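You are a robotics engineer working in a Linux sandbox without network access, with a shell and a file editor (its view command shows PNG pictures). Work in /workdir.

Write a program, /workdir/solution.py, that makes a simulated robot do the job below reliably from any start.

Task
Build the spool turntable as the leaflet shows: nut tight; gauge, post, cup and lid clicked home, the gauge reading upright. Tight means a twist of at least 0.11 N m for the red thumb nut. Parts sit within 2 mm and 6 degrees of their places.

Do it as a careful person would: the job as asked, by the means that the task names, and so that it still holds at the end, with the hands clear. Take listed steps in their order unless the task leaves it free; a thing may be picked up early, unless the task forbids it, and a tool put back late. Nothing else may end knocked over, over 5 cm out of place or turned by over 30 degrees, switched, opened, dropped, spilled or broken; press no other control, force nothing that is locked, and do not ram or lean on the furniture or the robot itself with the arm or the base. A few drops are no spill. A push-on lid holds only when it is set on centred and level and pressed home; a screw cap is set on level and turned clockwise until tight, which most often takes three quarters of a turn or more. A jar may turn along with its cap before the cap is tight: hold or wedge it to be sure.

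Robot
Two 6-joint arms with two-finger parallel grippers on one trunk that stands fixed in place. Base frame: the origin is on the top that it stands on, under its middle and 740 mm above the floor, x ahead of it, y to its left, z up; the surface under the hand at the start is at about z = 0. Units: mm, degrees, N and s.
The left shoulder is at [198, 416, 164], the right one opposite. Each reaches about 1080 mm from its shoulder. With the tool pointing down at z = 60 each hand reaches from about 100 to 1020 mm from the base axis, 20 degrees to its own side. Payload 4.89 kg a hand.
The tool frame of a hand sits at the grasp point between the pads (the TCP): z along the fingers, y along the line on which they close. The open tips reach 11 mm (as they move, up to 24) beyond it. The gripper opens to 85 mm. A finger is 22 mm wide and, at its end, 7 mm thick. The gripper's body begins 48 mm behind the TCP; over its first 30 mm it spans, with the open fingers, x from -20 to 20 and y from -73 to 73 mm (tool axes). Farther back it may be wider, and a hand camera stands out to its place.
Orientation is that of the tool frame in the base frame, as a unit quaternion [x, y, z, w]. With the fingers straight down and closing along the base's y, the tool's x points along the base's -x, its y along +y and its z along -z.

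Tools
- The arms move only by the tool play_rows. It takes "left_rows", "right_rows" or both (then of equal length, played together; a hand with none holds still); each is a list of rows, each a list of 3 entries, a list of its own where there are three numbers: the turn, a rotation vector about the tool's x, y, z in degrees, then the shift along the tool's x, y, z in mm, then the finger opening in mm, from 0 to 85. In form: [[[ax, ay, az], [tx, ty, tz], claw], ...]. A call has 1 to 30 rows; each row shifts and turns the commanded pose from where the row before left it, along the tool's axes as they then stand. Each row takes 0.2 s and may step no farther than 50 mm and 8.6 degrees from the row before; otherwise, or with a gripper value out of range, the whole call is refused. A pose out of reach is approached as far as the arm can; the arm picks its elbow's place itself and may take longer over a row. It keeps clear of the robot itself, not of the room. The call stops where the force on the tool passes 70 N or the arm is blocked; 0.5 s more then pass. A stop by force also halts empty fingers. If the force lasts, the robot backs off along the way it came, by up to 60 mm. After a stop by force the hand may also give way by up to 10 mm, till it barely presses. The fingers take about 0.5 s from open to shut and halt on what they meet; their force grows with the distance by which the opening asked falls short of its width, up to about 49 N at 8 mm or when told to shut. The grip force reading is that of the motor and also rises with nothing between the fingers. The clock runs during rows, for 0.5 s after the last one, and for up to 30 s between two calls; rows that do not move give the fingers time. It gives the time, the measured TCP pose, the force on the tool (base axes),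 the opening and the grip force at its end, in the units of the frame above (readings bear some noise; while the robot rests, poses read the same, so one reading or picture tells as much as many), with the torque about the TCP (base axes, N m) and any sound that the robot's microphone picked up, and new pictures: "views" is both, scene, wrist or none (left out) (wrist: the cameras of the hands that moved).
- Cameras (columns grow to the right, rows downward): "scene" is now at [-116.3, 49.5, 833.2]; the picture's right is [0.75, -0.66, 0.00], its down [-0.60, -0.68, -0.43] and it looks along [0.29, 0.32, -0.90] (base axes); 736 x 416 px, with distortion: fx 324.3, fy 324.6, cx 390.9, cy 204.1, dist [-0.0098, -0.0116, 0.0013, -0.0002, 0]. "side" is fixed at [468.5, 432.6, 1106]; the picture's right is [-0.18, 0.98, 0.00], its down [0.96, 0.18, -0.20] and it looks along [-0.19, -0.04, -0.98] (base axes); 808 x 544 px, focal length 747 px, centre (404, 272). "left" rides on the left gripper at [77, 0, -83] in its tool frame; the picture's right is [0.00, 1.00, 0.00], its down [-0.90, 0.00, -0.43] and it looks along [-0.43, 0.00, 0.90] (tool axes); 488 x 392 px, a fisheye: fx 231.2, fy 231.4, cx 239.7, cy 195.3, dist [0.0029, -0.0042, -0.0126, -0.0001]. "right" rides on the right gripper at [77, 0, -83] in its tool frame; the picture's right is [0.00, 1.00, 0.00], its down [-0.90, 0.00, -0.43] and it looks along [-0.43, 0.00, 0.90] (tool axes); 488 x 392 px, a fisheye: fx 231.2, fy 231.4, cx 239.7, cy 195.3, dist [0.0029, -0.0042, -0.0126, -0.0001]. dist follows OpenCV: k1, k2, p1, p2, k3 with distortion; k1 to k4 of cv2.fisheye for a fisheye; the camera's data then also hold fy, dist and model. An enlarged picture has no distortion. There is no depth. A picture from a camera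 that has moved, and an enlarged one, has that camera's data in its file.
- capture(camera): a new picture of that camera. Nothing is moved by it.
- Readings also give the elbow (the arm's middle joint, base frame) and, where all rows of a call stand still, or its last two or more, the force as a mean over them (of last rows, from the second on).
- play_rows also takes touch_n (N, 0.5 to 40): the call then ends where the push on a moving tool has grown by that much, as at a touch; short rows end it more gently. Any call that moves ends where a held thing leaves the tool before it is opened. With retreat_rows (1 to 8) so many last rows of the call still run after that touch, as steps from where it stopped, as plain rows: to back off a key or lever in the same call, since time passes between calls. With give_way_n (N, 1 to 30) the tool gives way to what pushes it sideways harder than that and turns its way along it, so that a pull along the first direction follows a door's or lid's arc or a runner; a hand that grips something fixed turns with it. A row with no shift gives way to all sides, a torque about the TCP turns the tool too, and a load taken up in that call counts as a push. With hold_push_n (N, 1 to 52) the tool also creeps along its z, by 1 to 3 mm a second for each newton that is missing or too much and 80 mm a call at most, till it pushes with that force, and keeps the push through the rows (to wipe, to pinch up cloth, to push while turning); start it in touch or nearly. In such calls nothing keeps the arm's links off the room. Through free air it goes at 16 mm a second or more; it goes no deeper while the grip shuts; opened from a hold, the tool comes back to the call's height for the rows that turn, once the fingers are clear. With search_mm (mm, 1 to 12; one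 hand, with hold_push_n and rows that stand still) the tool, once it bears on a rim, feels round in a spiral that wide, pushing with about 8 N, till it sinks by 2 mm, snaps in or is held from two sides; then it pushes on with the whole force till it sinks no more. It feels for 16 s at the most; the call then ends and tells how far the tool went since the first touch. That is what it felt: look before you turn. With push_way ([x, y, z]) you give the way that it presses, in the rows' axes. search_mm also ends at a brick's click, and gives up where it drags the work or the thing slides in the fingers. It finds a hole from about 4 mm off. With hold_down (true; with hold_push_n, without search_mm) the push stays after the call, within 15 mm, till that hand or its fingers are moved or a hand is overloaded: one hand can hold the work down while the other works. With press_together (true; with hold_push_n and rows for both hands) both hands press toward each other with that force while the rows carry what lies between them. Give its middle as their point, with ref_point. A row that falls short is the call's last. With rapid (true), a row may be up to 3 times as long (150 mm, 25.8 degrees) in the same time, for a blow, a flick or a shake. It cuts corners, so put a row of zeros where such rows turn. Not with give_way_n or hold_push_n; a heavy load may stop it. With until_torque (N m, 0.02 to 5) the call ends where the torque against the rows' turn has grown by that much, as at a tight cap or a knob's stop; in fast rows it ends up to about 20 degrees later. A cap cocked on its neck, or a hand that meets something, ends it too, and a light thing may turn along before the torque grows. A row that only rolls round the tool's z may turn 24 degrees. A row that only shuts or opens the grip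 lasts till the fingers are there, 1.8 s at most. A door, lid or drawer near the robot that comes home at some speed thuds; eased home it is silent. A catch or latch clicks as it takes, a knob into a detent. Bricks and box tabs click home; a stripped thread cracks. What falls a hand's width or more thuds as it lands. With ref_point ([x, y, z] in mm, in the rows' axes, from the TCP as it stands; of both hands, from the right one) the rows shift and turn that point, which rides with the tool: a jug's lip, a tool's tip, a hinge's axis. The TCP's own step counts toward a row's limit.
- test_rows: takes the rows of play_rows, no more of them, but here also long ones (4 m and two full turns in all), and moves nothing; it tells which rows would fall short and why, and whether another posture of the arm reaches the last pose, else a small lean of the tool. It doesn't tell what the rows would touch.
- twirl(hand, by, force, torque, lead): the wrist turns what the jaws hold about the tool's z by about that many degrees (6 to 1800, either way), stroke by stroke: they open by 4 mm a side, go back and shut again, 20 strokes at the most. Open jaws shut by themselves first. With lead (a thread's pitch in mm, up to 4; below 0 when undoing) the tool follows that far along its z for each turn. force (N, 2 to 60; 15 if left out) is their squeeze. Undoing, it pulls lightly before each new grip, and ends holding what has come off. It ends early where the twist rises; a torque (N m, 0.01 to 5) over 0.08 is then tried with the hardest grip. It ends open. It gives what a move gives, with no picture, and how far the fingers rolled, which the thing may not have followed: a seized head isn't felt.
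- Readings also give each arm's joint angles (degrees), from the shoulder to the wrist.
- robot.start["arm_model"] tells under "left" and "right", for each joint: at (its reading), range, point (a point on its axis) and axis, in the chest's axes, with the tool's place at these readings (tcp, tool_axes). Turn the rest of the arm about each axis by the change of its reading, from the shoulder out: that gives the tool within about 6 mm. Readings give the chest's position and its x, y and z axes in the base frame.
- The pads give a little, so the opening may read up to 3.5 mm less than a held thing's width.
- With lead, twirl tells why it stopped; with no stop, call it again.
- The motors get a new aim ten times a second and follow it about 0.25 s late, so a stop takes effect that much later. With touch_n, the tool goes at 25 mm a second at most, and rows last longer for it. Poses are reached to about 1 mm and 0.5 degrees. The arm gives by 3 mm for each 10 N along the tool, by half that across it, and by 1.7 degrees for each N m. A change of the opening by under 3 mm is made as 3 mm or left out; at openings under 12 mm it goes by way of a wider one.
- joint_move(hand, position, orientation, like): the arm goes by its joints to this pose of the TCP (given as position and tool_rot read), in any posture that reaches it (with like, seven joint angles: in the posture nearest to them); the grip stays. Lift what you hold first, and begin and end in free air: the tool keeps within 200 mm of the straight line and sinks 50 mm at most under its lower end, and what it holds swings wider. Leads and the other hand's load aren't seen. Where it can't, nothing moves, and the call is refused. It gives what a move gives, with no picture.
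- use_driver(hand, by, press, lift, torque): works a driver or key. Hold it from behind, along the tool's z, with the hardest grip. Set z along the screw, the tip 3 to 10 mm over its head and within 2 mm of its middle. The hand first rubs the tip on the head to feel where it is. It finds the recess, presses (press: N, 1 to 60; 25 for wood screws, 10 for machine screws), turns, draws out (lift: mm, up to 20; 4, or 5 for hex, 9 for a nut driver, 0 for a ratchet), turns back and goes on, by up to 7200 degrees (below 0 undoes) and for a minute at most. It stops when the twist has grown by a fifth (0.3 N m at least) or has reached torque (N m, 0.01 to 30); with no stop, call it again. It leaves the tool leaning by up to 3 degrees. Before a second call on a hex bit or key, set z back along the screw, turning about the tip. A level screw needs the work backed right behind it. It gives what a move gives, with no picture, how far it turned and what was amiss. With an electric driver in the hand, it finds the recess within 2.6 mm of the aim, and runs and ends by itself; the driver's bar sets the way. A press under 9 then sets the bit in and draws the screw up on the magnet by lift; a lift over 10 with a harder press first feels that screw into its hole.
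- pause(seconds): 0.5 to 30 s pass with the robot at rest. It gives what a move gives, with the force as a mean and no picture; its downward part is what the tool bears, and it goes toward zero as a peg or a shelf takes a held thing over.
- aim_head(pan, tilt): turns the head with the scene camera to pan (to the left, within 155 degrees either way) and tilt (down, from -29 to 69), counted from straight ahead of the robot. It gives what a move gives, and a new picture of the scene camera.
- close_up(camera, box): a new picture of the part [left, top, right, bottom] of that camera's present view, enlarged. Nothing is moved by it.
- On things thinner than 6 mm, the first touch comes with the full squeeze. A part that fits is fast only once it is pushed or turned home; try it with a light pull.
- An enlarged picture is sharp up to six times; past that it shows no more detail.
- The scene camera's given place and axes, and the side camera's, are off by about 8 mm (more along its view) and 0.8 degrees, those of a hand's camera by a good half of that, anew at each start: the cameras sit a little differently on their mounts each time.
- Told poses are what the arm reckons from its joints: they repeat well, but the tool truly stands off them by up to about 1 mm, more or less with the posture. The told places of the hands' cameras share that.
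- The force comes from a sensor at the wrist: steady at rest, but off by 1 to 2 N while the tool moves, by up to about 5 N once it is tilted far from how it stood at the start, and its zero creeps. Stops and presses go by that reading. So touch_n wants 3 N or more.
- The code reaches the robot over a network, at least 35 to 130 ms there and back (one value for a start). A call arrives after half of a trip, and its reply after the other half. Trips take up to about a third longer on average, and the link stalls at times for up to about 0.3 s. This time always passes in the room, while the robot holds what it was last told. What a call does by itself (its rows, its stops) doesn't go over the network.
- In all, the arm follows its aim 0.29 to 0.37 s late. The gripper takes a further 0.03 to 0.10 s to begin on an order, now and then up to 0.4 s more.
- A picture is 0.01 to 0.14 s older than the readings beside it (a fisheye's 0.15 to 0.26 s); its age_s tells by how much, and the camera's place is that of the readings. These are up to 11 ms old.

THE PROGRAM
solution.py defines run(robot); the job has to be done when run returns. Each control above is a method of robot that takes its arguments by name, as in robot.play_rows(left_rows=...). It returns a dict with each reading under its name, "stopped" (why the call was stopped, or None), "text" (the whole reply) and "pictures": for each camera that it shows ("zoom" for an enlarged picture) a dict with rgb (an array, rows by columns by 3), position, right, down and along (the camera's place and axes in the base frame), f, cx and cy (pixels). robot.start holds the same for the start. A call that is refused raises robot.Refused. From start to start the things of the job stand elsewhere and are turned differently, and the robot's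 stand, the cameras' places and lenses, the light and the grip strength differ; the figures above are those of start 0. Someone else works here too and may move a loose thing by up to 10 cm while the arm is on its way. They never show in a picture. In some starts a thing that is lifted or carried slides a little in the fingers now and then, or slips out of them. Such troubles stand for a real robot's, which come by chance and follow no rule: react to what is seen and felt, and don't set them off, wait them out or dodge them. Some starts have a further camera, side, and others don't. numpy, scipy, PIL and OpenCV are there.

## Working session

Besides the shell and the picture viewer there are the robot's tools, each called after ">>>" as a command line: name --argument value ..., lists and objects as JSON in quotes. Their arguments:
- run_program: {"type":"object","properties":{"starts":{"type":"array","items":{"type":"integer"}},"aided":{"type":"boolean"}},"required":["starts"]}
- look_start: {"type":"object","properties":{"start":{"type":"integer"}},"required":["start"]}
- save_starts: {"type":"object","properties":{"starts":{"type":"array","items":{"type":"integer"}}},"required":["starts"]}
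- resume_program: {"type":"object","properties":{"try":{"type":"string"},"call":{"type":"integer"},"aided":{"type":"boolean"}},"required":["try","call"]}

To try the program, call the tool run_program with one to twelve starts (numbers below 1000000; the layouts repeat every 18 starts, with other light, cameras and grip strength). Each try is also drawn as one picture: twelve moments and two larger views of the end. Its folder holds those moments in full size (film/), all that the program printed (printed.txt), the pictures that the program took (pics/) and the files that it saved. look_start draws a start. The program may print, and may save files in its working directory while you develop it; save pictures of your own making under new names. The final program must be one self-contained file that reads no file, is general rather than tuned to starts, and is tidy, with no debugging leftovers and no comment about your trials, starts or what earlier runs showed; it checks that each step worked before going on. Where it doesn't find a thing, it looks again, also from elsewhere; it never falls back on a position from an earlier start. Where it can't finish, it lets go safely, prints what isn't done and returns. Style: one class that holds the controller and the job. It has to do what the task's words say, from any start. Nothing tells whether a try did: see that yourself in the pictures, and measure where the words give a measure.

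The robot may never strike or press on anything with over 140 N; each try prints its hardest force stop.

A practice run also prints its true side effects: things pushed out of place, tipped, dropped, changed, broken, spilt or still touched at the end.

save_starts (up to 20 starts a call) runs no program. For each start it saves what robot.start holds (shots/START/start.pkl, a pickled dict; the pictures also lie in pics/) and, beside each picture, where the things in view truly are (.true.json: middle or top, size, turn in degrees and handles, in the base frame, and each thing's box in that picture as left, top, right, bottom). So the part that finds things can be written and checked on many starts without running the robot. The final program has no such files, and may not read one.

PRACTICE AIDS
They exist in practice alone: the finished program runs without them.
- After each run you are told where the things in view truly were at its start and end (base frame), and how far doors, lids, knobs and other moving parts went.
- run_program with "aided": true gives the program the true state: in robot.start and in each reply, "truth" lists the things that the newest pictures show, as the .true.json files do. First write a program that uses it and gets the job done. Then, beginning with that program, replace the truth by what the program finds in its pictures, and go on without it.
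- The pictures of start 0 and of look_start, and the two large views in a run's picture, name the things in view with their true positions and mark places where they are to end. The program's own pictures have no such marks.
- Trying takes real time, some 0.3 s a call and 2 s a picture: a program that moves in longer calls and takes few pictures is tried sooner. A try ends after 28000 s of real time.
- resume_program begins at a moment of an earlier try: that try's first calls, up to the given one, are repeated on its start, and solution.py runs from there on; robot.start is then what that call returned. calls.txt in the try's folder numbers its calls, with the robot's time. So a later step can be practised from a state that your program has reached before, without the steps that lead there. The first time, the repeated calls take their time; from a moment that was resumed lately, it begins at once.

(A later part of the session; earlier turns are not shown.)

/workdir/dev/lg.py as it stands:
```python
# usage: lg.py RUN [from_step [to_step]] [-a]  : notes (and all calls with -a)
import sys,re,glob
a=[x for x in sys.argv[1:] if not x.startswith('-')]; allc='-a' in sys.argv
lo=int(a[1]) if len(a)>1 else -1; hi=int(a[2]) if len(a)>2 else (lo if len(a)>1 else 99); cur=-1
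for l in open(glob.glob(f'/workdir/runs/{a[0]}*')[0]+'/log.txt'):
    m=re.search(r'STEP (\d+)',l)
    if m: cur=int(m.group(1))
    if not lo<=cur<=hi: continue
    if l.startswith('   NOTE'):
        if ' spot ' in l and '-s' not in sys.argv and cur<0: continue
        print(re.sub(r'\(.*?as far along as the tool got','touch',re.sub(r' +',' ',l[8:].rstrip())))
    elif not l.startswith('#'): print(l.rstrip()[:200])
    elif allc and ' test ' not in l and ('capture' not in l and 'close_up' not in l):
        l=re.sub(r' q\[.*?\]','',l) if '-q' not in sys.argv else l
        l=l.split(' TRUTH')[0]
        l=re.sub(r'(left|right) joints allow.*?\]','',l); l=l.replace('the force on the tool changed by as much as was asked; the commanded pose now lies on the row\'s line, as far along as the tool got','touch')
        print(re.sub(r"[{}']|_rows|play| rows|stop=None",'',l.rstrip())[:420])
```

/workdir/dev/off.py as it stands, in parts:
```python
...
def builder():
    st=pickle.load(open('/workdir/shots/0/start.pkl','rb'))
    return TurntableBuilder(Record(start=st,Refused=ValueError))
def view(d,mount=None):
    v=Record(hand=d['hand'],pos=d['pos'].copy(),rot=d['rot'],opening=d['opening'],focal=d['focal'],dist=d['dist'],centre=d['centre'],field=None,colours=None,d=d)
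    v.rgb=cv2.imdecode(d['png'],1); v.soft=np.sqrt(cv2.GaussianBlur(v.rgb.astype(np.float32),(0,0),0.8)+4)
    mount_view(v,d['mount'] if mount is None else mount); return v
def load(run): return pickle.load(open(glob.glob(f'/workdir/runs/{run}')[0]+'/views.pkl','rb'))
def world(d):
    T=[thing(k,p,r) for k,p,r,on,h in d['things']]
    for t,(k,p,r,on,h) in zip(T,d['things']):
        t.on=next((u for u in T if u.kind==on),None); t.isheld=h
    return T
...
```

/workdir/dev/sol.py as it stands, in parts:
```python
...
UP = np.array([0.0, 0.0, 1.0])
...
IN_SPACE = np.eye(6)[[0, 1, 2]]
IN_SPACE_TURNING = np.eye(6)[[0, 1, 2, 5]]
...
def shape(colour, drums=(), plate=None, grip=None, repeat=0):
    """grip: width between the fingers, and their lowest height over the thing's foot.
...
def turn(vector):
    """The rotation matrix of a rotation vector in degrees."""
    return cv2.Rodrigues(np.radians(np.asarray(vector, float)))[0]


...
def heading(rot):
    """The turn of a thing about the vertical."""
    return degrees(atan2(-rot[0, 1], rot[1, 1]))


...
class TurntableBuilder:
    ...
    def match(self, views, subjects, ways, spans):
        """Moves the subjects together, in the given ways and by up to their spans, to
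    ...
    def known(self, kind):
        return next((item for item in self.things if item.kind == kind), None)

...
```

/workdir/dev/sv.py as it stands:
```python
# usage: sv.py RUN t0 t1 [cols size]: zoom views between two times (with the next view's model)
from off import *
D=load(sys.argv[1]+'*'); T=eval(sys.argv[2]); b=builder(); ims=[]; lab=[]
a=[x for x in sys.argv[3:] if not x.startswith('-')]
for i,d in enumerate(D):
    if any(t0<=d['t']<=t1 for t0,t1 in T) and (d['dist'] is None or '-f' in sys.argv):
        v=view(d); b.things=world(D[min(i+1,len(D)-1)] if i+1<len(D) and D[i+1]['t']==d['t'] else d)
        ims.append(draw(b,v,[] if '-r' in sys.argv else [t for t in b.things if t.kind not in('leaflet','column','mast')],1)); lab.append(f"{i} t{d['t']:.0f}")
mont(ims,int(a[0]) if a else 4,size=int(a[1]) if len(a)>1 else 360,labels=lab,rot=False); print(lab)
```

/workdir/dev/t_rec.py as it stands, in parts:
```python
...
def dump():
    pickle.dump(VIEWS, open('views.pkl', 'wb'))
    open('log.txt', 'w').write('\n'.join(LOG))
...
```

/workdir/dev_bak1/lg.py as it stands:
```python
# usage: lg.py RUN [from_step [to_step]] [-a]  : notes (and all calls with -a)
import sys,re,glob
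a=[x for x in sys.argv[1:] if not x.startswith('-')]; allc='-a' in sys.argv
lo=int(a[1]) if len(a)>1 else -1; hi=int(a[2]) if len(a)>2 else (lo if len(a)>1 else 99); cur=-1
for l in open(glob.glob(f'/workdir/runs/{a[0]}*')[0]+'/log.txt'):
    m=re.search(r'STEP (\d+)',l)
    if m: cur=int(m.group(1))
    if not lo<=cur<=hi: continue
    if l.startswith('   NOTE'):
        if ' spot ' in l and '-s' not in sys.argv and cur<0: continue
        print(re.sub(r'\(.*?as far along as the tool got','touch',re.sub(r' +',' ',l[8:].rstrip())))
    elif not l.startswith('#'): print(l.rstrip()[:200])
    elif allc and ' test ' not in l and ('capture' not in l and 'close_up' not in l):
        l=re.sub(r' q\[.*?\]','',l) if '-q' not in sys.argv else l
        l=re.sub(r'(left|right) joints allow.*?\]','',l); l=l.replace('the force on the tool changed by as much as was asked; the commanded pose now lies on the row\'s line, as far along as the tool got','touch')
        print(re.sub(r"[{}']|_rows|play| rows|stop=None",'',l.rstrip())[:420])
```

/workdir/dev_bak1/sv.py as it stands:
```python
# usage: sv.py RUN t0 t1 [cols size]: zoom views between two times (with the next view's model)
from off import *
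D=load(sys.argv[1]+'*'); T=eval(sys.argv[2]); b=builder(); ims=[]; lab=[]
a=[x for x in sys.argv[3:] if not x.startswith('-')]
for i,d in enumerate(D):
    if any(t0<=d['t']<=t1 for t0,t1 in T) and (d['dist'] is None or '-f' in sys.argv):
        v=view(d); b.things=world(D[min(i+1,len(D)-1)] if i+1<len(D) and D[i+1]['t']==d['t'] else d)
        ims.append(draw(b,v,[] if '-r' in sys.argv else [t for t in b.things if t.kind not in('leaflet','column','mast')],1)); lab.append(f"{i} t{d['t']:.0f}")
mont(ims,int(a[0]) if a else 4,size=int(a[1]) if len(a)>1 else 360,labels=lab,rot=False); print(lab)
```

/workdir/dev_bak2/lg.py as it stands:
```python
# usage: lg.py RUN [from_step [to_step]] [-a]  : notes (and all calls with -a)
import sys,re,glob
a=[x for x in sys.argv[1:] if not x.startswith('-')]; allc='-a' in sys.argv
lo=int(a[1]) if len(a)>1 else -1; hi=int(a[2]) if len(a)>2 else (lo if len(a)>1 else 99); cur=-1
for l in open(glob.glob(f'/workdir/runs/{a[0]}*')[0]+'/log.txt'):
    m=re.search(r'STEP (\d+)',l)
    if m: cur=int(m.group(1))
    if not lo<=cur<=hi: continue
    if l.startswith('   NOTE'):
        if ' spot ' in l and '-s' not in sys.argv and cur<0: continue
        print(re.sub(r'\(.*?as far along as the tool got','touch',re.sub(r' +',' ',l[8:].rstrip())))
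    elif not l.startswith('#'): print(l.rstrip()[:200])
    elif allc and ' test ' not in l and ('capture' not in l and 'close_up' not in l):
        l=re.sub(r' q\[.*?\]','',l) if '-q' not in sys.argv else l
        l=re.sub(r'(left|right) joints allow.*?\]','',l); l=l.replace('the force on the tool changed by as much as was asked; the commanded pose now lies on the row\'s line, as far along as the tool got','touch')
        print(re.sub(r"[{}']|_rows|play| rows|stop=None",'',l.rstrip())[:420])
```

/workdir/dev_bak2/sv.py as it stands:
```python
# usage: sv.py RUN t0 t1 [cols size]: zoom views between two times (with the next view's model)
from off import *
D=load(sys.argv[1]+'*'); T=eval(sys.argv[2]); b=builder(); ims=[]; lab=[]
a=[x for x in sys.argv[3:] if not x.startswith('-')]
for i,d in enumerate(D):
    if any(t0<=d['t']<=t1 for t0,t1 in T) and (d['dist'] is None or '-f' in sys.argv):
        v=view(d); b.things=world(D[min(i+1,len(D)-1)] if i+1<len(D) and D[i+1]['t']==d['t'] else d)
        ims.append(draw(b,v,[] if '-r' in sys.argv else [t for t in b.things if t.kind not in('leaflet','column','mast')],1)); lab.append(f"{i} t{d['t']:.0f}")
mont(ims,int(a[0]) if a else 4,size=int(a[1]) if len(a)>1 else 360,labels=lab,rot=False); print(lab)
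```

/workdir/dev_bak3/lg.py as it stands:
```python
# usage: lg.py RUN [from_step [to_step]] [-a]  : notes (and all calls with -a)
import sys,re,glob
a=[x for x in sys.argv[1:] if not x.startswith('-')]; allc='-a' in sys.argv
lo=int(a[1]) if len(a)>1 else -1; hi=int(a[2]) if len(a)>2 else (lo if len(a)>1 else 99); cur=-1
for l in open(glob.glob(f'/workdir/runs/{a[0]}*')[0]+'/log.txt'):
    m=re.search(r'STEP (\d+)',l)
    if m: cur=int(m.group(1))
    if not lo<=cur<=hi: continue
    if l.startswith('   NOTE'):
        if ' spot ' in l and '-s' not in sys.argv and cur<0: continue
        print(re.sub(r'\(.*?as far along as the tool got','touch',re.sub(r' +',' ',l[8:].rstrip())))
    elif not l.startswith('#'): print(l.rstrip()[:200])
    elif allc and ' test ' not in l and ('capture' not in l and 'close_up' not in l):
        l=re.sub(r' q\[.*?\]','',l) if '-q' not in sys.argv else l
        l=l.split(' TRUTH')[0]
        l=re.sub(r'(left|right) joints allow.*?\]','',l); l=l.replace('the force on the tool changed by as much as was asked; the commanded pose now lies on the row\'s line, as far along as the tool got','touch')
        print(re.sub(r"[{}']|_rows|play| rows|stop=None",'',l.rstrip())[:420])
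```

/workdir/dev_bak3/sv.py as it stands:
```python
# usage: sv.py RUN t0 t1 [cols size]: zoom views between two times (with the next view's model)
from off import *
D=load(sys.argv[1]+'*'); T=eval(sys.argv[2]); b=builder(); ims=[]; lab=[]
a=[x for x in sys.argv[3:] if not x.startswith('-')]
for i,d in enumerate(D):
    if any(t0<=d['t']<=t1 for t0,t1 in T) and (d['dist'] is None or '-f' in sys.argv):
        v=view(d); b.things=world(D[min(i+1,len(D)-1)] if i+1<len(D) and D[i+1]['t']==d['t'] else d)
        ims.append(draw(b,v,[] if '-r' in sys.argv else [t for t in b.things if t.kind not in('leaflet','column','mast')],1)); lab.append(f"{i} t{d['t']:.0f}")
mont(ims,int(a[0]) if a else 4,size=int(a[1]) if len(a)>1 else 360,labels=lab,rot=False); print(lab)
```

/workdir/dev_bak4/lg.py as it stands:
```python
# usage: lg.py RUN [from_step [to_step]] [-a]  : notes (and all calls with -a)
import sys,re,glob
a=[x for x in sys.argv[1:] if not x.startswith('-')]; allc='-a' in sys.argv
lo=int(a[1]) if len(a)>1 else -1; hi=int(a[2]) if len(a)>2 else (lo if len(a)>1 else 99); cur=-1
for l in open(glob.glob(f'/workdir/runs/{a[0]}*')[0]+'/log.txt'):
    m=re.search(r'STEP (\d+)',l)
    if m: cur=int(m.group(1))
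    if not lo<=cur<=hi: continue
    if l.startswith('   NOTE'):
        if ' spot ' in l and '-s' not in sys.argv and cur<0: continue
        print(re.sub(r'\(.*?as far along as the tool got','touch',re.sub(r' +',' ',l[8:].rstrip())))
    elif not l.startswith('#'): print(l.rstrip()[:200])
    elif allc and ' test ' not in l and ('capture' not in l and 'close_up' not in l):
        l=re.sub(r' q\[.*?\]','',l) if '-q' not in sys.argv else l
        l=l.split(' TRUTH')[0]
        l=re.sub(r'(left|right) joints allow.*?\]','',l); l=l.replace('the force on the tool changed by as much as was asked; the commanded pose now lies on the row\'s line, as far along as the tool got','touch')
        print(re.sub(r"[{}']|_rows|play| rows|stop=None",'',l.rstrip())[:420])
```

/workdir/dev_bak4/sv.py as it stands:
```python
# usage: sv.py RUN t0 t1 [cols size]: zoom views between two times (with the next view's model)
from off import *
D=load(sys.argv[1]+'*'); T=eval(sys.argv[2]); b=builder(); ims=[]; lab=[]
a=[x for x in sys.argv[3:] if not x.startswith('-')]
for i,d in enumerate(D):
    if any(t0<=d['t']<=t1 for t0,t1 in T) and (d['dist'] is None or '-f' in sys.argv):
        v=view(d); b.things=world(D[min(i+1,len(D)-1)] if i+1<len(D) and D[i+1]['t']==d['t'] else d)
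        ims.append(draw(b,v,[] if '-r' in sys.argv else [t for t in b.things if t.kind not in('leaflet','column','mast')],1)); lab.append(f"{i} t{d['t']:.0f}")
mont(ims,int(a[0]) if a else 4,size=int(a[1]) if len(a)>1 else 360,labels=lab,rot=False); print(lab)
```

```bash
cd /workdir/dev && python3 lg.py 039_start117 -1 -1 | cut -c1-150 | head -30; for r in ../runs/03[3-9]*; do echo -n "$(basename $r) "; grep -h "NOTE.* mount \[" $r/log.txt | sed 's/.*mount //; s/  */ /g' | awk '{printf "%s | ", $0}' | sed -E 's/\[ ?/[/g'; echo; done | cut -c1-260
```

```text
#20 43s calibrate 0.72 [126.09 32.46 -4.18] -45.19
#23 47s calibrate 0.74 [126.96 32.84 1.18] -45.34
#27 53s calibrate 0.71 [127.93 32.88 -2.61] -44.93
#30 56s calibrate 0.7 [128.5 34.36 -1.88] -45.09
#33 60s calibrate 0.66 [129.46 34.46 -1.54] -43.31
#36 64s calibrate 0.7 [129.47 34.92 -1.76] -41.91
#36 64s mount [ -2.11 -6.7 -3.1 -0.11 1.37 -3.43 5.01 -3.67 -1.24 -41.61] [0.06 0.09 0.06 0.29 0.07 0.08]
#61 120s calibrate 0.91 [100.25 780.02 4.37] 4.17
#64 124s calibrate 0.93 [ 99.43 780.89 1.41] 4.15
#67 128s calibrate 0.88 [104.36 781. -0.15] 4.16
#70 132s calibrate 0.86 [104.56 785.83 0.27] 4.09
#73 136s calibrate 0.83 [104.74 785.37 0.55] 4.2
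#76 140s calibrate 0.88 [104.88 785.6 0.54] 3.98
#76 140s mount [-5.58 -4.12 3.82 -0.08 0.02 0.23 7.63 0.8 0.3 3.96] [0.09 0.04 0.09 0.11 0.1 0.1 ]
#76 140s STEP 0 pod
#80 159s base 0.48 [ 0.51 -0.74 0.14] [271.86 415.08 0. ] -94.21
#80 159s plan pod (75, -10) 5.87
#84 168s sight pod 0.67 True [0.59 1.42 0. ] -0.0
#88 175s grip pod 25.2 43.8 [-1.1 -0.1 1. ] [ 0.09 -0.01 0.15]
#89 175s sight pod 0.61 True [-0.13 0.25 0. ] -0.0
#90 175s marks 746 0.79
#94 184s in hand 0.87 0.87 [-0. -0. 0.04] -0.03 25.2
#95 184s base 0.56 [-0.25 0.27 -0.05] [272.06 415.4 0. ] -94.25
#96 184s support 0.46 [-0.32 -0.11 -0.06] [272.4 415.35 0. ] -94.25
#99 188s in hand 0.85 0.85 [ 0.03 -0. 0.01] -0.05 25.2
#102 194s lowered None -0.09 [-0.4 0.1 0.3]
#102 194s inserted -0.09 False
#103 194s in hand 0.74 0.74 [ 0.15 -0. 0. ] -0.18 25.2
#106 197s base 0.58 [0.36 0.27 0.07] [271.99 415.54 0. ] -94.51
#107 197s placed 0.55 True [ 0.3 0.26 -0.68] 0.0
033_start128 
034_start110 [1.8 -1.81 2.81 -0.24 0.39 -0.54 0.16 1.47 -0.49 -99.68] [0.04 0.22 0.07 0.09 0.06 0.07] | [-7.16 3.34 7.82 -0.08 0.19 -0.45 3.72 7.43 -0.31 2.34] [0.07 0.07 0.09 0.13 0.09 0.09] | 
034_start112 [-7.09 -4.82 11.08 -0.19 0.29 0.39 11.11 3.13 -0.14 -75.58] [0.05 0.1 0.09 0.09 0.09 0.06] | [-6.52 0.31 11.71 0.23 -0.16 -0.08 4.78 2.15 0.1 -16.86] [0.1 0.1 0.11 0.15 0.1 0.1 ] | 
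034_start120 [0.16 -2.79 -6.19 0.33 0.12 -0.08 -0.34 -3.5 -0.6 -65.69] [0.05 0.07 0.04 0.06 0.32 0.05] | [1.49 0.02 -10.64 -0.1 0.69 0.06 -3.32 2.61 0.94 19.38] [0.12 0.09] | [-3.51 12.27 16.42 -0.04 0.61 0.22 -11.72 11.46 -25.99 17.89] [0.11 0.07] | [2.44 -1.
034_start122 [0.55 4.13 -0.02 0.05 0.31 0.04 0.18 6.75 0.15 -49.77] [0.08 0.07 0.05 0.12 0.13 0.04] | [-2.03 -3.07 4.91 -0.22 0.49 -0.15 3.4 1.88 -0.14 45.92] [0.07 0.06 0.11 0.08 0.06 0.08] | 
034_start125 [-3.88 -4.18 -0.96 0.21 0.02 -0.05 4.31 -3.55 -0.35 -63.91] [0.05 0.06 0.08 0.08 0.06 0.06] | [-1.5 1.56 -4.82 0.22 0.35 0.82 -1.74 4.45 0.03 47.63] [0.08 0.14 0.13 0.22 0.1 0.08] | 
035_start0 [3.05 -3.73 -9.08 -0.05 0.22 0.17 -4.69 -3.73 0.11 -65.21] [0.06 0.04 0.09 0.13 0.07 0.04] | [1.72 -0.72 -2.78 -0.26 0.34 0.06 0.77 2.88 0.53 35.96] [0.08 0.05 0.06 0.07 0.06 0.07] | 
035_start1 [-0.13 -1.22 -3.28 -0.14 0.03 0.7 0.95 0.12 -0.01 -83.61] [0.06 0.13 0.11 0.12 0.12 0.11] | [-3.22 3.66 8.16 -0.21 0.31 -0.38 0.17 7.23 0.05 -11.21] [0.08 0.12 0.12 0.17 0.1 0.12] | 
035_start3 [-5.06 -4.5 11.17 -0.41 0.27 -0.59 10.48 -0.22 0.39 -80.77] [0.04 0.03 0.06 0.12 0.06 0.04] | [-0.82 0.92 -0.55 0.05 0.41 0.05 -0.64 4.66 0.04 19.29] [0.08 0.07 0.12 0.15 0.08 0.07] | 
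035_start4 [-2.42 0.28 -7.89 0.42 0.19 -0.35 -1.1 -1.4 -0.64 -74.84] [0.04 0.05 0.04 0.05 0.06 0.05] | [-0.69 1.87 2.24 -0.19 -0.4 0.27 2.06 2.58 0.26 42.74] [0.07 0.06 0.09 0.26 0.12 0.08] | 
035_start7 [2.09 0.55 0.47 -0.49 0.52 -0.6 2.51 3.93 -0.1 -77.47] [0.14 0.05 0.06 0.08 0.09 0.05] | [3.11 0.44 -6.6 -0.27 0.12 0.24 -0.87 2.05 0. -4.09] [0.05 0.08 0.06 0.06 0.1 0.07] | 
035_start9 [-5.61 0.5 -2.57 0.33 0.13 0.28 5.81 2.44 0.36 -45.53] [0.04 0.05 0.09 0.09 0.25 0.11] | [1.24 -4.81 -7.7 -0.07 0.45 -0.4 0.78 -0.71 -0.08 4.23] [0.09 0.05 0.08 0.09 0.1 0.11] | 
036_start0 [3.22 -2.45 -9.09 -0.08 -0.2 1.01 -4.7 -3.7 0.22 -66.15] [0.09 0.1 0.08 0.08 0.14 0.09] | [2.09 0.09 -2.11 -0.37 0.12 0.38 0.42 3. 0.07 35.58] [0.06 0.07 0.12 0.1 0.07 0.08] | 
036_start10 [-1.32 2.43 5.96 -0.49 -0.17 -0.05 5.69 3.92 0.06 -77.01] [0.03 0.03 0.06 0.09 0.05 0.06] | [-0. 3.02 -3.06 -0.5 -0.09 -0.19 3.94 5.99 -0.27 21.52] [0.08 0.16 0.08 0.11 0.17 0.12] | 
036_start11 [0.85 0.85 6.61 -0.34 -0.32 1.25 3.49 3.83 0.07 -32.64] [0.07 0.03 0.12 0.1 0.1 0.06] | [4.01 1.8 -0.69 -0.12 -0.2 0.45 -2.97 0.08 0.22 16.19] [0.06 0.05 0.05 0.09 0.11 0.08] | 
036_start13 [0.13 -4.58 -8.49 -0.19 -0.1 -0.67 5.65 -7.78 0.03 -44.1 ] [0.05 0.04 0.05 0.11 0.12 0.06] | [0.44 -1.74 0.54 -0. -0.06 -0.12 0.95 -0.55 -0.02 9.91] [0.09 0.05 0.1 0.09 0.06 0.09] | 
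036_start16 [1.71 -1.65 -5.79 -0.06 0.14 -0.08 1.05 -1.45 -0.09 -40.22] [0.06 0.04 0.06 0.04 0.05 0.04] | [-0.24 3.3 2.99 0.22 -0.21 -0.07 -1.31 2.66 -0.36 40.13] [0.07 0.08 0.05 0.16 0.14 0.09] | 
036_start7 [2.27 2. 0.69 -0.57 0.07 0.33 2.59 4.09 -0.19 -78.43] [0.25 0.03 0.05 0.07 0.06 0.04] | [2.83 0.26 -7.2 -0.24 0.19 0.11 -0.96 2.42 0.47 -3.96] [0.06 0.06 0.05 0.07 0.06 0.06] | 
037_start109 [0.03 -0.27 -0.28 0.21 0.98 -0.72 -0.15 4.91 0.09 -82.33] [0.07 0.08 0.11 0.19 0.12 0.13] | [-4.29 -2.22 -0.02 0.32 0.15 -0.91 3.45 -0.24 0.52 -10.98] [0.06 0.15 0.11 0.13 0.08 0.05] | 
037_start113 [4.37 1.93 -0.91 -0.25 -0.58 -0.14 -1.47 -0.18 0.3 -83.66] [0.05 0.04 0.05 0.04 0.05 0.07] | [2.79 4.46 -4.84 -0.06 0.24 -0.21 -1.6 5.4 0.49 37.46] [0.05 0.08 0.08 0.09 0.1 0.09] | 
037_start114 [-1.6 -1.42 1.71 0.42 0.75 -0.74 -0.98 2.54 -0.22 -38.41] [0.07 0.03 0.03 0.08 0.11 0.04] | [0.84 -1.34 5.08 0.35 0.08 -0.25 -3.97 -1.44 -0.03 30.68] [0.06 0.1 0.08 0.08 0.09 0.06] | 
037_start13 [-0.01 -3.68 -8.41 -0.15 -0.36 -0.23 5.42 -7.86 0.1 -44.61] [0.04 0.06 0.07 0.07 0.08 0.07] | [0.53 -1.08 0.56 -0.03 -0.3 0.14 0.98 -0.32 0.13 9.6 ] [0.06 0.07 0.06 0.11 0.09 0.06] | 
037_start16 [1.69 -1.54 -5.71 -0.06 0.08 0.03 1.1 -1.46 -0.14 -40.36] [0.06 0.06 0.06 0.06 0.13 0.08] | [-0.67 4.18 2.01 0.28 -0.51 0.59 -1.69 2.31 0.43 39.38] [0.08 0.14 0.16 0.13 0.2 0.08] | 
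037_start7 [2.24 1.49 0.45 -0.54 0.22 0.05 2.73 3.85 -0. -78.16] [0.18 0.03 0.04 0.06 0.07 0.05] | [2.92 0.42 -6.95 -0.24 0.14 -0.21 -0.41 2.44 0.25 56.35] [0.08 0.08 0.05 0.13 0.2 0.08] | 
038_start109 [0.06 0.68 0.32 0.18 0.72 0.07 -0.44 5.02 -0.46 -83.19] [0.05 0.05 0.07 0.07 0.06 0.05] | [-4.03 -1.66 0.79 0.21 -0.07 -0.47 3.56 0.12 -0.09 -11.46] [0.07 0.08 0.06 0.06 0.09 0.12] | 
038_start115 [3.42 4.63 -6.49 -0.4 -0.4 0.09 -0.33 1.72 0.79 -78.13] [0.09 0.06 0.04 0.05 0.12 0.03] | [-1.28 -0.76 3.36 -0.47 -0.4 0.54 4.84 0.42 -0.22 55.6 ] [0.06 0.13 0.05 0.07 0.12 0.08] | 
038_start116 [-4.42 1.59 1.85 0.22 0.06 -0.88 4.69 1.89 -0.21 -90.15] [0.04 0.06 0.06 0.08 0.08 0.06] | [0.95 -1. 5.3 0.23 -0. -0.12 -3.37 -1.34 -0.44 22.97] [0.05 0.1 0.1 0.14 0.07 0.06] | 
038_start117 [-1.42 -3.95 -3.25 -0.21 0.49 -1.5 4.89 -3.81 -1.11 -43.77] [0.05 0.09 0.06 0.1 0.23 0.1 ] | [-5.32 -4.54 4. -0.17 0.12 0.37 7.3 0.89 0.31 3.85] [0.07 0.06 0.14 0.11 0.06 0.09] | 
038_start118 [1.5 7.42 0.97 -0.17 -0.62 1.32 0.08 7.52 -0.16 -78.39] [0.08 0.06 0.14 0.07 0.09 0.14] | [-2.52 2.45 1.21 0.03 -0.46 0.55 1.33 3.31 -0.22 21.13] [0.08 0.08 0.06 0.08 0.06 0.08] | 
038_start13 [0.29 -4.74 -8.34 -0.27 -0.03 -0.88 5.63 -7.75 0.12 -43.88] [0.04 0.05 0.05 0.05 0.14 0.08] | [0.63 -0.28 0.32 -0.07 -0.54 0.5 1.11 -0.31 0.41 9.15] [0.08 0.1 0.09 0.05 0.06 0.14] | 
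039_start115 [2.55 3.94 -6.73 -0.16 -0.23 0.22 -0.39 1.71 0.48 -78.21] [0.02 0.06 0.06 0.09 0.06 0.06] | [-1.73 -0.22 3.09 -0.32 -0.57 0.41 5.07 0.7 -0.28 55.69] [0.09 0.06 0.05 0.07 0.09 0.09] | 
039_start116 [-4.72 2.46 1.47 0.3 -0.21 -0.47 4.69 1.58 -0.18 -90.64] [0.05 0.08 0.04 0.1 0.13 0.08] | [0.74 -0.82 4.64 0.29 -0.07 0.12 -3.22 -1.72 0.02 22.72] [0.06 0.09 0.08 0.09 0.12 0.13] | 
039_start117 [-2.11 -6.7 -3.1 -0.11 1.37 -3.43 5.01 -3.67 -1.24 -41.61] [0.06 0.09 0.06 0.29 0.07 0.08] | [-5.58 -4.12 3.82 -0.08 0.02 0.23 7.63 0.8 0.3 3.96] [0.09 0.04 0.09 0.11 0.1 0.1 ] | 
039_start118 [1.33 4.76 0.7 -0.09 0.23 0.11 -0.13 7.67 -0.15 -77.07] [0.04 0.03 0.1 0.12 0.12 0.05] | [-2.93 2.01 0.49 0.18 -0.29 0.6 1.26 2.97 0.13 21.14] [0.07 0.09 0.07 0.11 0.08 0.09] | 
039_start119 [0.36 6.33 1.36 -0.07 -0.96 0.39 0.89 1.19 -0. -32.54] [0.04 0.04 0.05 0.14 0.05 0.05] | [3.97 2.11 -2.97 -0.28 0.48 -0.21 -3.71 5. -0.26 16.14] [0.07 0.07 0.06 0.1 0.45 0.13] | [3.84 0.15 -3.93 -0.23 1.08 -1.51 -3.61 5.05 0.63 17.57] [0.06 0.09 0
039_start121 [-1.54 2.2 2.75 0.02 -0.02 0.59 2.08 5.34 0.33 -45.23] [0.05 0.04 0.05 0.1 0.05 0.04] | [-0.72 -1.76 -2.05 0.09 0.27 -0.21 1.72 2.4 0.03 9.74] [0.06 0.05 0.05 0.06 0.06 0.07] | Traceback (most recent call last):
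  File "/workdir/dev/lg.py", line 11, in <module>
    print(re.sub(r'\(.*?as far along as the tool got','touch',re.sub(r' +',' ',l[8:].rstrip())))
    ~~~~~^^^^^^^^^^^^^^^^^^^^^^^^^^^^^^^^^^^^^^^^^^^^^^^^^^^^^^^^^^^^^^^^^^^^^^^^^^^^^^^^^^^^^^^
BrokenPipeError: [Errno 32] Broken pipe
```

```bash
cd /workdir/dev && python3 sv.py 039_start117 "[(10,66)]" 3 420
```

```text
['3 t43', '4 t47', '5 t53', '6 t56', '7 t60', '8 t64']
```

View /tmp/a.png

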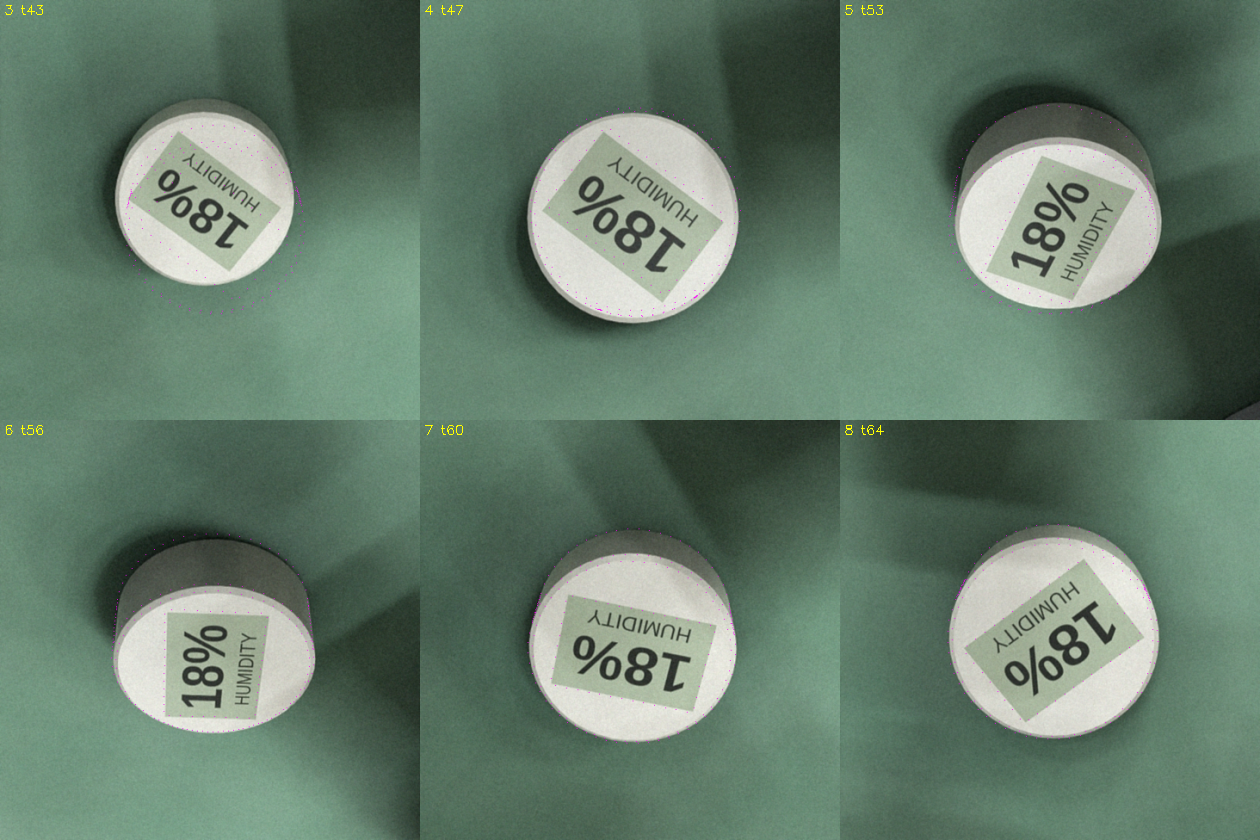

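```bash
cd /workdir/dev && python3 lg.py 039_start117 -1 -1 -a -q 2>/dev/null | sed -n 8,30p | cut -c1-330; cat cal.py | head -60
```

```text
#15 32.8  right: 4, claw 85.0 -> [320.3, 289.9, 285.7] F[-0.6, -0.1, 0.2] T[0.03, -0.1, -0.01] w85.2 g0.1 q[59.6, 36.7, 0.0, 49.9, 86.3, 89.9, 9.8] 
#18 41.4  right: 30, claw 85.0 -> [124.9, 38.3, 168.3] F[-0.3, -0.4, 0.4] T[0.07, -0.03, 0.0] w85.2 g0.1 q[64.8, -0.8, 0.0, 117.8, 116.9, 89.5, -17.1] 
#19 42.7  right: 3, claw 85.0 -> [124.8, 38.3, 168.3] F[-0.2, 0.1, 0.6] T[0.0, -0.02, 0.01] w85.2 g0.2 q[64.9, -0.8, 0.0, 117.8, 116.8, 89.5, -17.1] 
#20 43s calibrate 0.72 [126.09 32.46 -4.18] -45.19
#22 47.0  right: 15, claw 85.0 -> [129.7, 78.3, 87.8] F[0.4, 1.0, 1.1] T[0.01, 0.03, 0.0] w85.2 g0.1 q[69.6, 25.7, 0.0, 95.1, 91.5, 96.0, -10.8] 
#23 47s calibrate 0.74 [126.96 32.84 1.18] -45.34
#25 51.1  right: 16, claw 85.0 -> [135.2, 33.3, 87.5] F[0.5, -0.2, 0.1] T[0.03, 0.08, -0.01] w85.2 g0.0 q[58.0, 5.0, 0.0, 126.2, 129.4, 79.9, -98.9] 
#26 52.7  right: 4, claw 85.0 -> [136.2, 34.0, 85.7] F[0.3, -0.4, 0.4] T[0.05, 0.02, -0.01] w85.2 g0.1 q[58.1, 5.2, 0.0, 126.5, 130.3, 80.1, -99.4] 
#27 53s calibrate 0.71 [127.93 32.88 -2.61] -44.93
#29 55.7  right: 10, claw 85.0 -> [149.8, 15.6, 100.6] F[-0.4, -0.6, -0.1] T[0.08, -0.04, -0.03] w85.2 g0.0 q[47.9, -0.8, 0.0, 133.3, 132.5, 67.8, -89.3] 
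#30 56s calibrate 0.7 [128.5 34.36 -1.88] -45.09
#32 59.9  right: 16, claw 85.0 -> [122.8, 36.1, 106.6] F[0.2, -0.6, 0.7] T[0.1, 0.04, 0.0] w85.2 g0.1 q[65.4, 3.4, 0.0, 124.9, 130.1, 90.3, 8.1] 
#33 60s calibrate 0.66 [129.46 34.46 -1.54] -43.31
#35 63.6  right: 13, claw 85.0 -> [136.6, 40.2, 86.1] F[0.2, 0.0, 0.2] T[0.01, 0.03, 0.0] w85.2 g0.3 q[59.5, 8.0, 0.0, 121.6, 123.5, 82.1, 51.7] 
#36 64s calibrate 0.7 [129.47 34.92 -1.76] -41.91
#36 64s mount [ -2.11 -6.7 -3.1 -0.11 1.37 -3.43 5.01 -3.67 -1.24 -41.61] [0.06 0.09 0.06 0.29 0.07 0.08]
#38 70.6  right: 30, claw 85.0 -> [330.4, 61.2, 278.7] F[-0.3, -0.4, 0.1] T[0.08, -0.04, 0.0] w85.2 g0.0 q[46.5, 6.6, 0.0, 93.0, 99.5, 89.7, 1.4] 
#39 72.1  right: 4, claw 85.0 -> [330.6, 61.2, 278.5] F[-0.5, -0.3, 0.3] T[0.06, -0.08, -0.01] w85.2 g0.1 q[46.5, 6.6, 0.0, 92.9, 99.5, 89.7, 1.4] 
#41 78.9  right: 30, claw 85.0 -> [361.9, -228.3, 328.2] F[-0.1, -0.2, -0.7] T[0.05, -0.01, -0.02] w85.2 g0.0 q[10.4, -22.2, 0.0, 110.3, 88.2, 90.0, -10.0] 
#42 80.0  right: 2, claw 85.0 -> [361.9, -228.3, 328.1] F[0.0, -0.2, -0.6] T[0.03, 0.0, -0.01] w85.2 g0.1 q[10.4, -22.2, 0.0, 110.3, 88.2, 90.0, -10.0] 
#43 81.6  right: 4, claw 85.0 -> [360.1, -229.9, 329.1] F[0.1, -0.4, 0.0] T[0.05, 0.0, -0.02] w85.2 g0.2 q[10.2, -22.5, 0.0, 110.4, 87.9, 90.0, -9.7] 
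#45 88.4  left: 30, claw 85.0 -> [249.6, 820.2, 279.8] F[-0.3, -0.2, -0.2] T[0.02, -0.04, -0.02] w85.2 g0.1 q[-82.4, -8.8, 0.0, 107.9, 99.1, 89.8, -17.1] 
#46 89.5  left: 2, claw 85.0 -> [249.4, 820.2, 279.8] F[-0.2, -0.1, -0.2] T[0.02, -0.02, 0.0] w85.2 g0.0 q[-82.4, -8.8, 0.0, 107.9, 99.1, 89.8, -17.1] 
from off import *
from scipy.optimize import least_squares
def observe(b,D,idx,kind,m0):
    V=[]
    for i in idx:
        v=view(D[i],m0); v.pos=v.pos+D[i]['table']*UP; mount_view(v,m0)
        b.things=world(D[i]); mk=b.known(kind)
        b.fit_on_table(v,[mk],14,30 if kind=='cage' else 90)
        sc=b.match(v,[mk],np.eye(6)[[0,1,2,5]],(10,10,12,2)); sc=b.match(v,[mk],np.eye(6)[[0,1,2,5]],(1,1,3,2))
        v.mk=mk; v.sc=sc; v.obs=((v.seen[0]-mk.pos)@mk.rot,*v.seen[1:]); V.append(v)
    return V
def solve(V,m0):
    def res(g,split=False):
        out=[]
        for v in V:
            mount_view(v,g[:6]); L,px,n=v.obs
            P=(1+g[10]/100)*L@turn([0,0,g[9]]).T+g[6:9]
            out.append(((px-project(v,P))*n).sum(1)*np.linalg.norm(g[6:9]-v.eye)/v.focal[0])
        return out if split else np.concatenate(out)
    g=np.r_[m0,V[0].mk.pos[:2],0,heading(V[0].mk.rot),0]
    for fs in (3,.5,.15): g=least_squares(res,g,loss='cauchy',f_scale=fs,x_scale='jac').x
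    return g,[round(float(np.median(abs(r))),2) for r in res(g,True)]
if __name__=='__main__':
    D=load('017_start3'); b=builder(); ims=[]
    for idx,kind in ((range(12,18),'cage'),(range(18,24),'cage'),(range(12,24),'cage'),(range(3,9),'gauge')):
        m0=np.zeros(6)
        for it in range(2):
            V=observe(b,D,idx,kind,m0); g,r=solve(V,m0); m0=g[:6]; print(g,r)
        for v in V:
            mount_view(v,m0); b.things=[v.mk]; sc=b.match(v,[v.mk],np.eye(6)[[0,1,2,5]],(2,2,3,2)); print('   ',round(sc,2),v.mk.pos,round(heading(v.mk.rot),2))
            if len(idx)==6 and idx[0]!=18: ims.append(draw(b,v,[v.mk]))
    mont(ims,4,size=488,rot=False)
```

```bash
cd /workdir/dev && cat > cal2.py <<'EOF'
# offline: per-view pose measurements of the calibration mark, for all recent runs
from off import *
import os
out={}
b=builder()
for r in sorted(glob.glob('/workdir/runs/03[4-9]_*')):
    name=os.path.basename(r); D=load(name); log=open(r+'/log.txt').read()
    notes=[(float(t),k,rest) for t,k,rest in re.findall(r'NOTE #\d+ (\d+)s (calibrate|mount) (.*)',log)]
    runs=[];cur=[]
    for t,k,rest in notes:
        if k=='calibrate': cur.append(t)
        else:
            runs.append((cur,[np.array(x.split(),float) for x in re.findall(r'\[([^\]]*)\]',rest)])); cur=[]
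    for ts,(g,err) in runs:
        if len(err)<6: continue
        V=[d for d in D if d['dist'] is None and round(d['t']) in ts][:6]
        hand=V[0]['hand']; kind='gauge' if hand=='right' else 'cage'; M=[]
        last=world(V[-1]); 
        for d in V:
            v=view(d,g[:6]); b.things=world(V[-1]); mk=b.known(kind); mk.rot=turn([0,0,g[9]])
            b.match([v],[mk],IN_SPACE,(6,6,8)); sc=b.match([v],[mk],IN_SPACE_TURNING,(1.5,1.5,4,3))
            M.append(dict(pos=v.pos,rot=v.rot,local=(mk.pos+mk.shape.top*UP*0+ mk.shape.drums[0].top*UP-v.eye)@v.axes,world=mk.pos.copy(),yaw=heading(mk.rot),sc=sc,h=mk.shape.drums[0].top))
        out.setdefault(name,[]).append((hand,g,err,M))
    print(name,end=' ',flush=True)
pickle.dump(out,open('/tmp/cal2.pkl','wb'))
EOF
time python3 cal2.py; python3 - <<'EOF'
import json,glob
f=sorted(glob.glob('/workdir/shots/7/pics/*.true.json')); print(f); d=json.load(open(f[0])); print(json.dumps(d)[:700])
EOF
```

```text
034_start110 034_start112 034_start120 034_start122 034_start125 035_start0 035_start1 035_start3 035_start4 035_start7 035_start9 036_start0 036_start10 036_start11 036_start13 036_start16 036_start7 037_start109 037_start113 037_start114 037_start13 037_start16 037_start7 038_start109 038_start115 038_start116 038_start117 038_start118 038_start13 039_start115 039_start116 039_start117 039_start118 039_start119 039_start121 ['/workdir/shots/7/pics/000_left.true.json', '/workdir/shots/7/pics/000_right.true.json', '/workdir/shots/7/pics/000_scene.true.json', '/workdir/shots/7/pics/000_side.true.json']
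{"time_s": 0.0, "things": [{"name": "turntable base", "centre": [283.0, 423.0, 31.0], "size": [220.0, 140.0, 62.0], "yaw": -92.0, "tilt": 0, "foot_top_z": [0.0, 62.0], "box": [13, 146, 80, 212]}, {"name": "race disc", "centre": [81.0, 553.0, 7.0], "size": [100.0, 100.0, 14.0], "yaw": -96.0, "tilt": 0, "foot_top_z": [0.0, 14.0], "box": [43, 59, 90, 119]}, {"name": "ball cage", "centre": [131.0, 770.0, 7.0], "size": [100.0, 100.0, 14.0], "yaw": -64.0, "tilt": 0, "foot_top_z": [0.0, 15.0], "box": [127, 67, 187, 128]}, {"name": "spool platter", "centre": [98.0, 248.0, 10.0], "size": [110.0, 110.0, 19.0], "yaw": -115.0, "tilt": 0, "foot_top_z": [0.0, 19.0], "box": [2, 125, 10, 140]}, {"name": "sa
real	0m53.121s
user	1m36.647s
sys	0m2.588s
```

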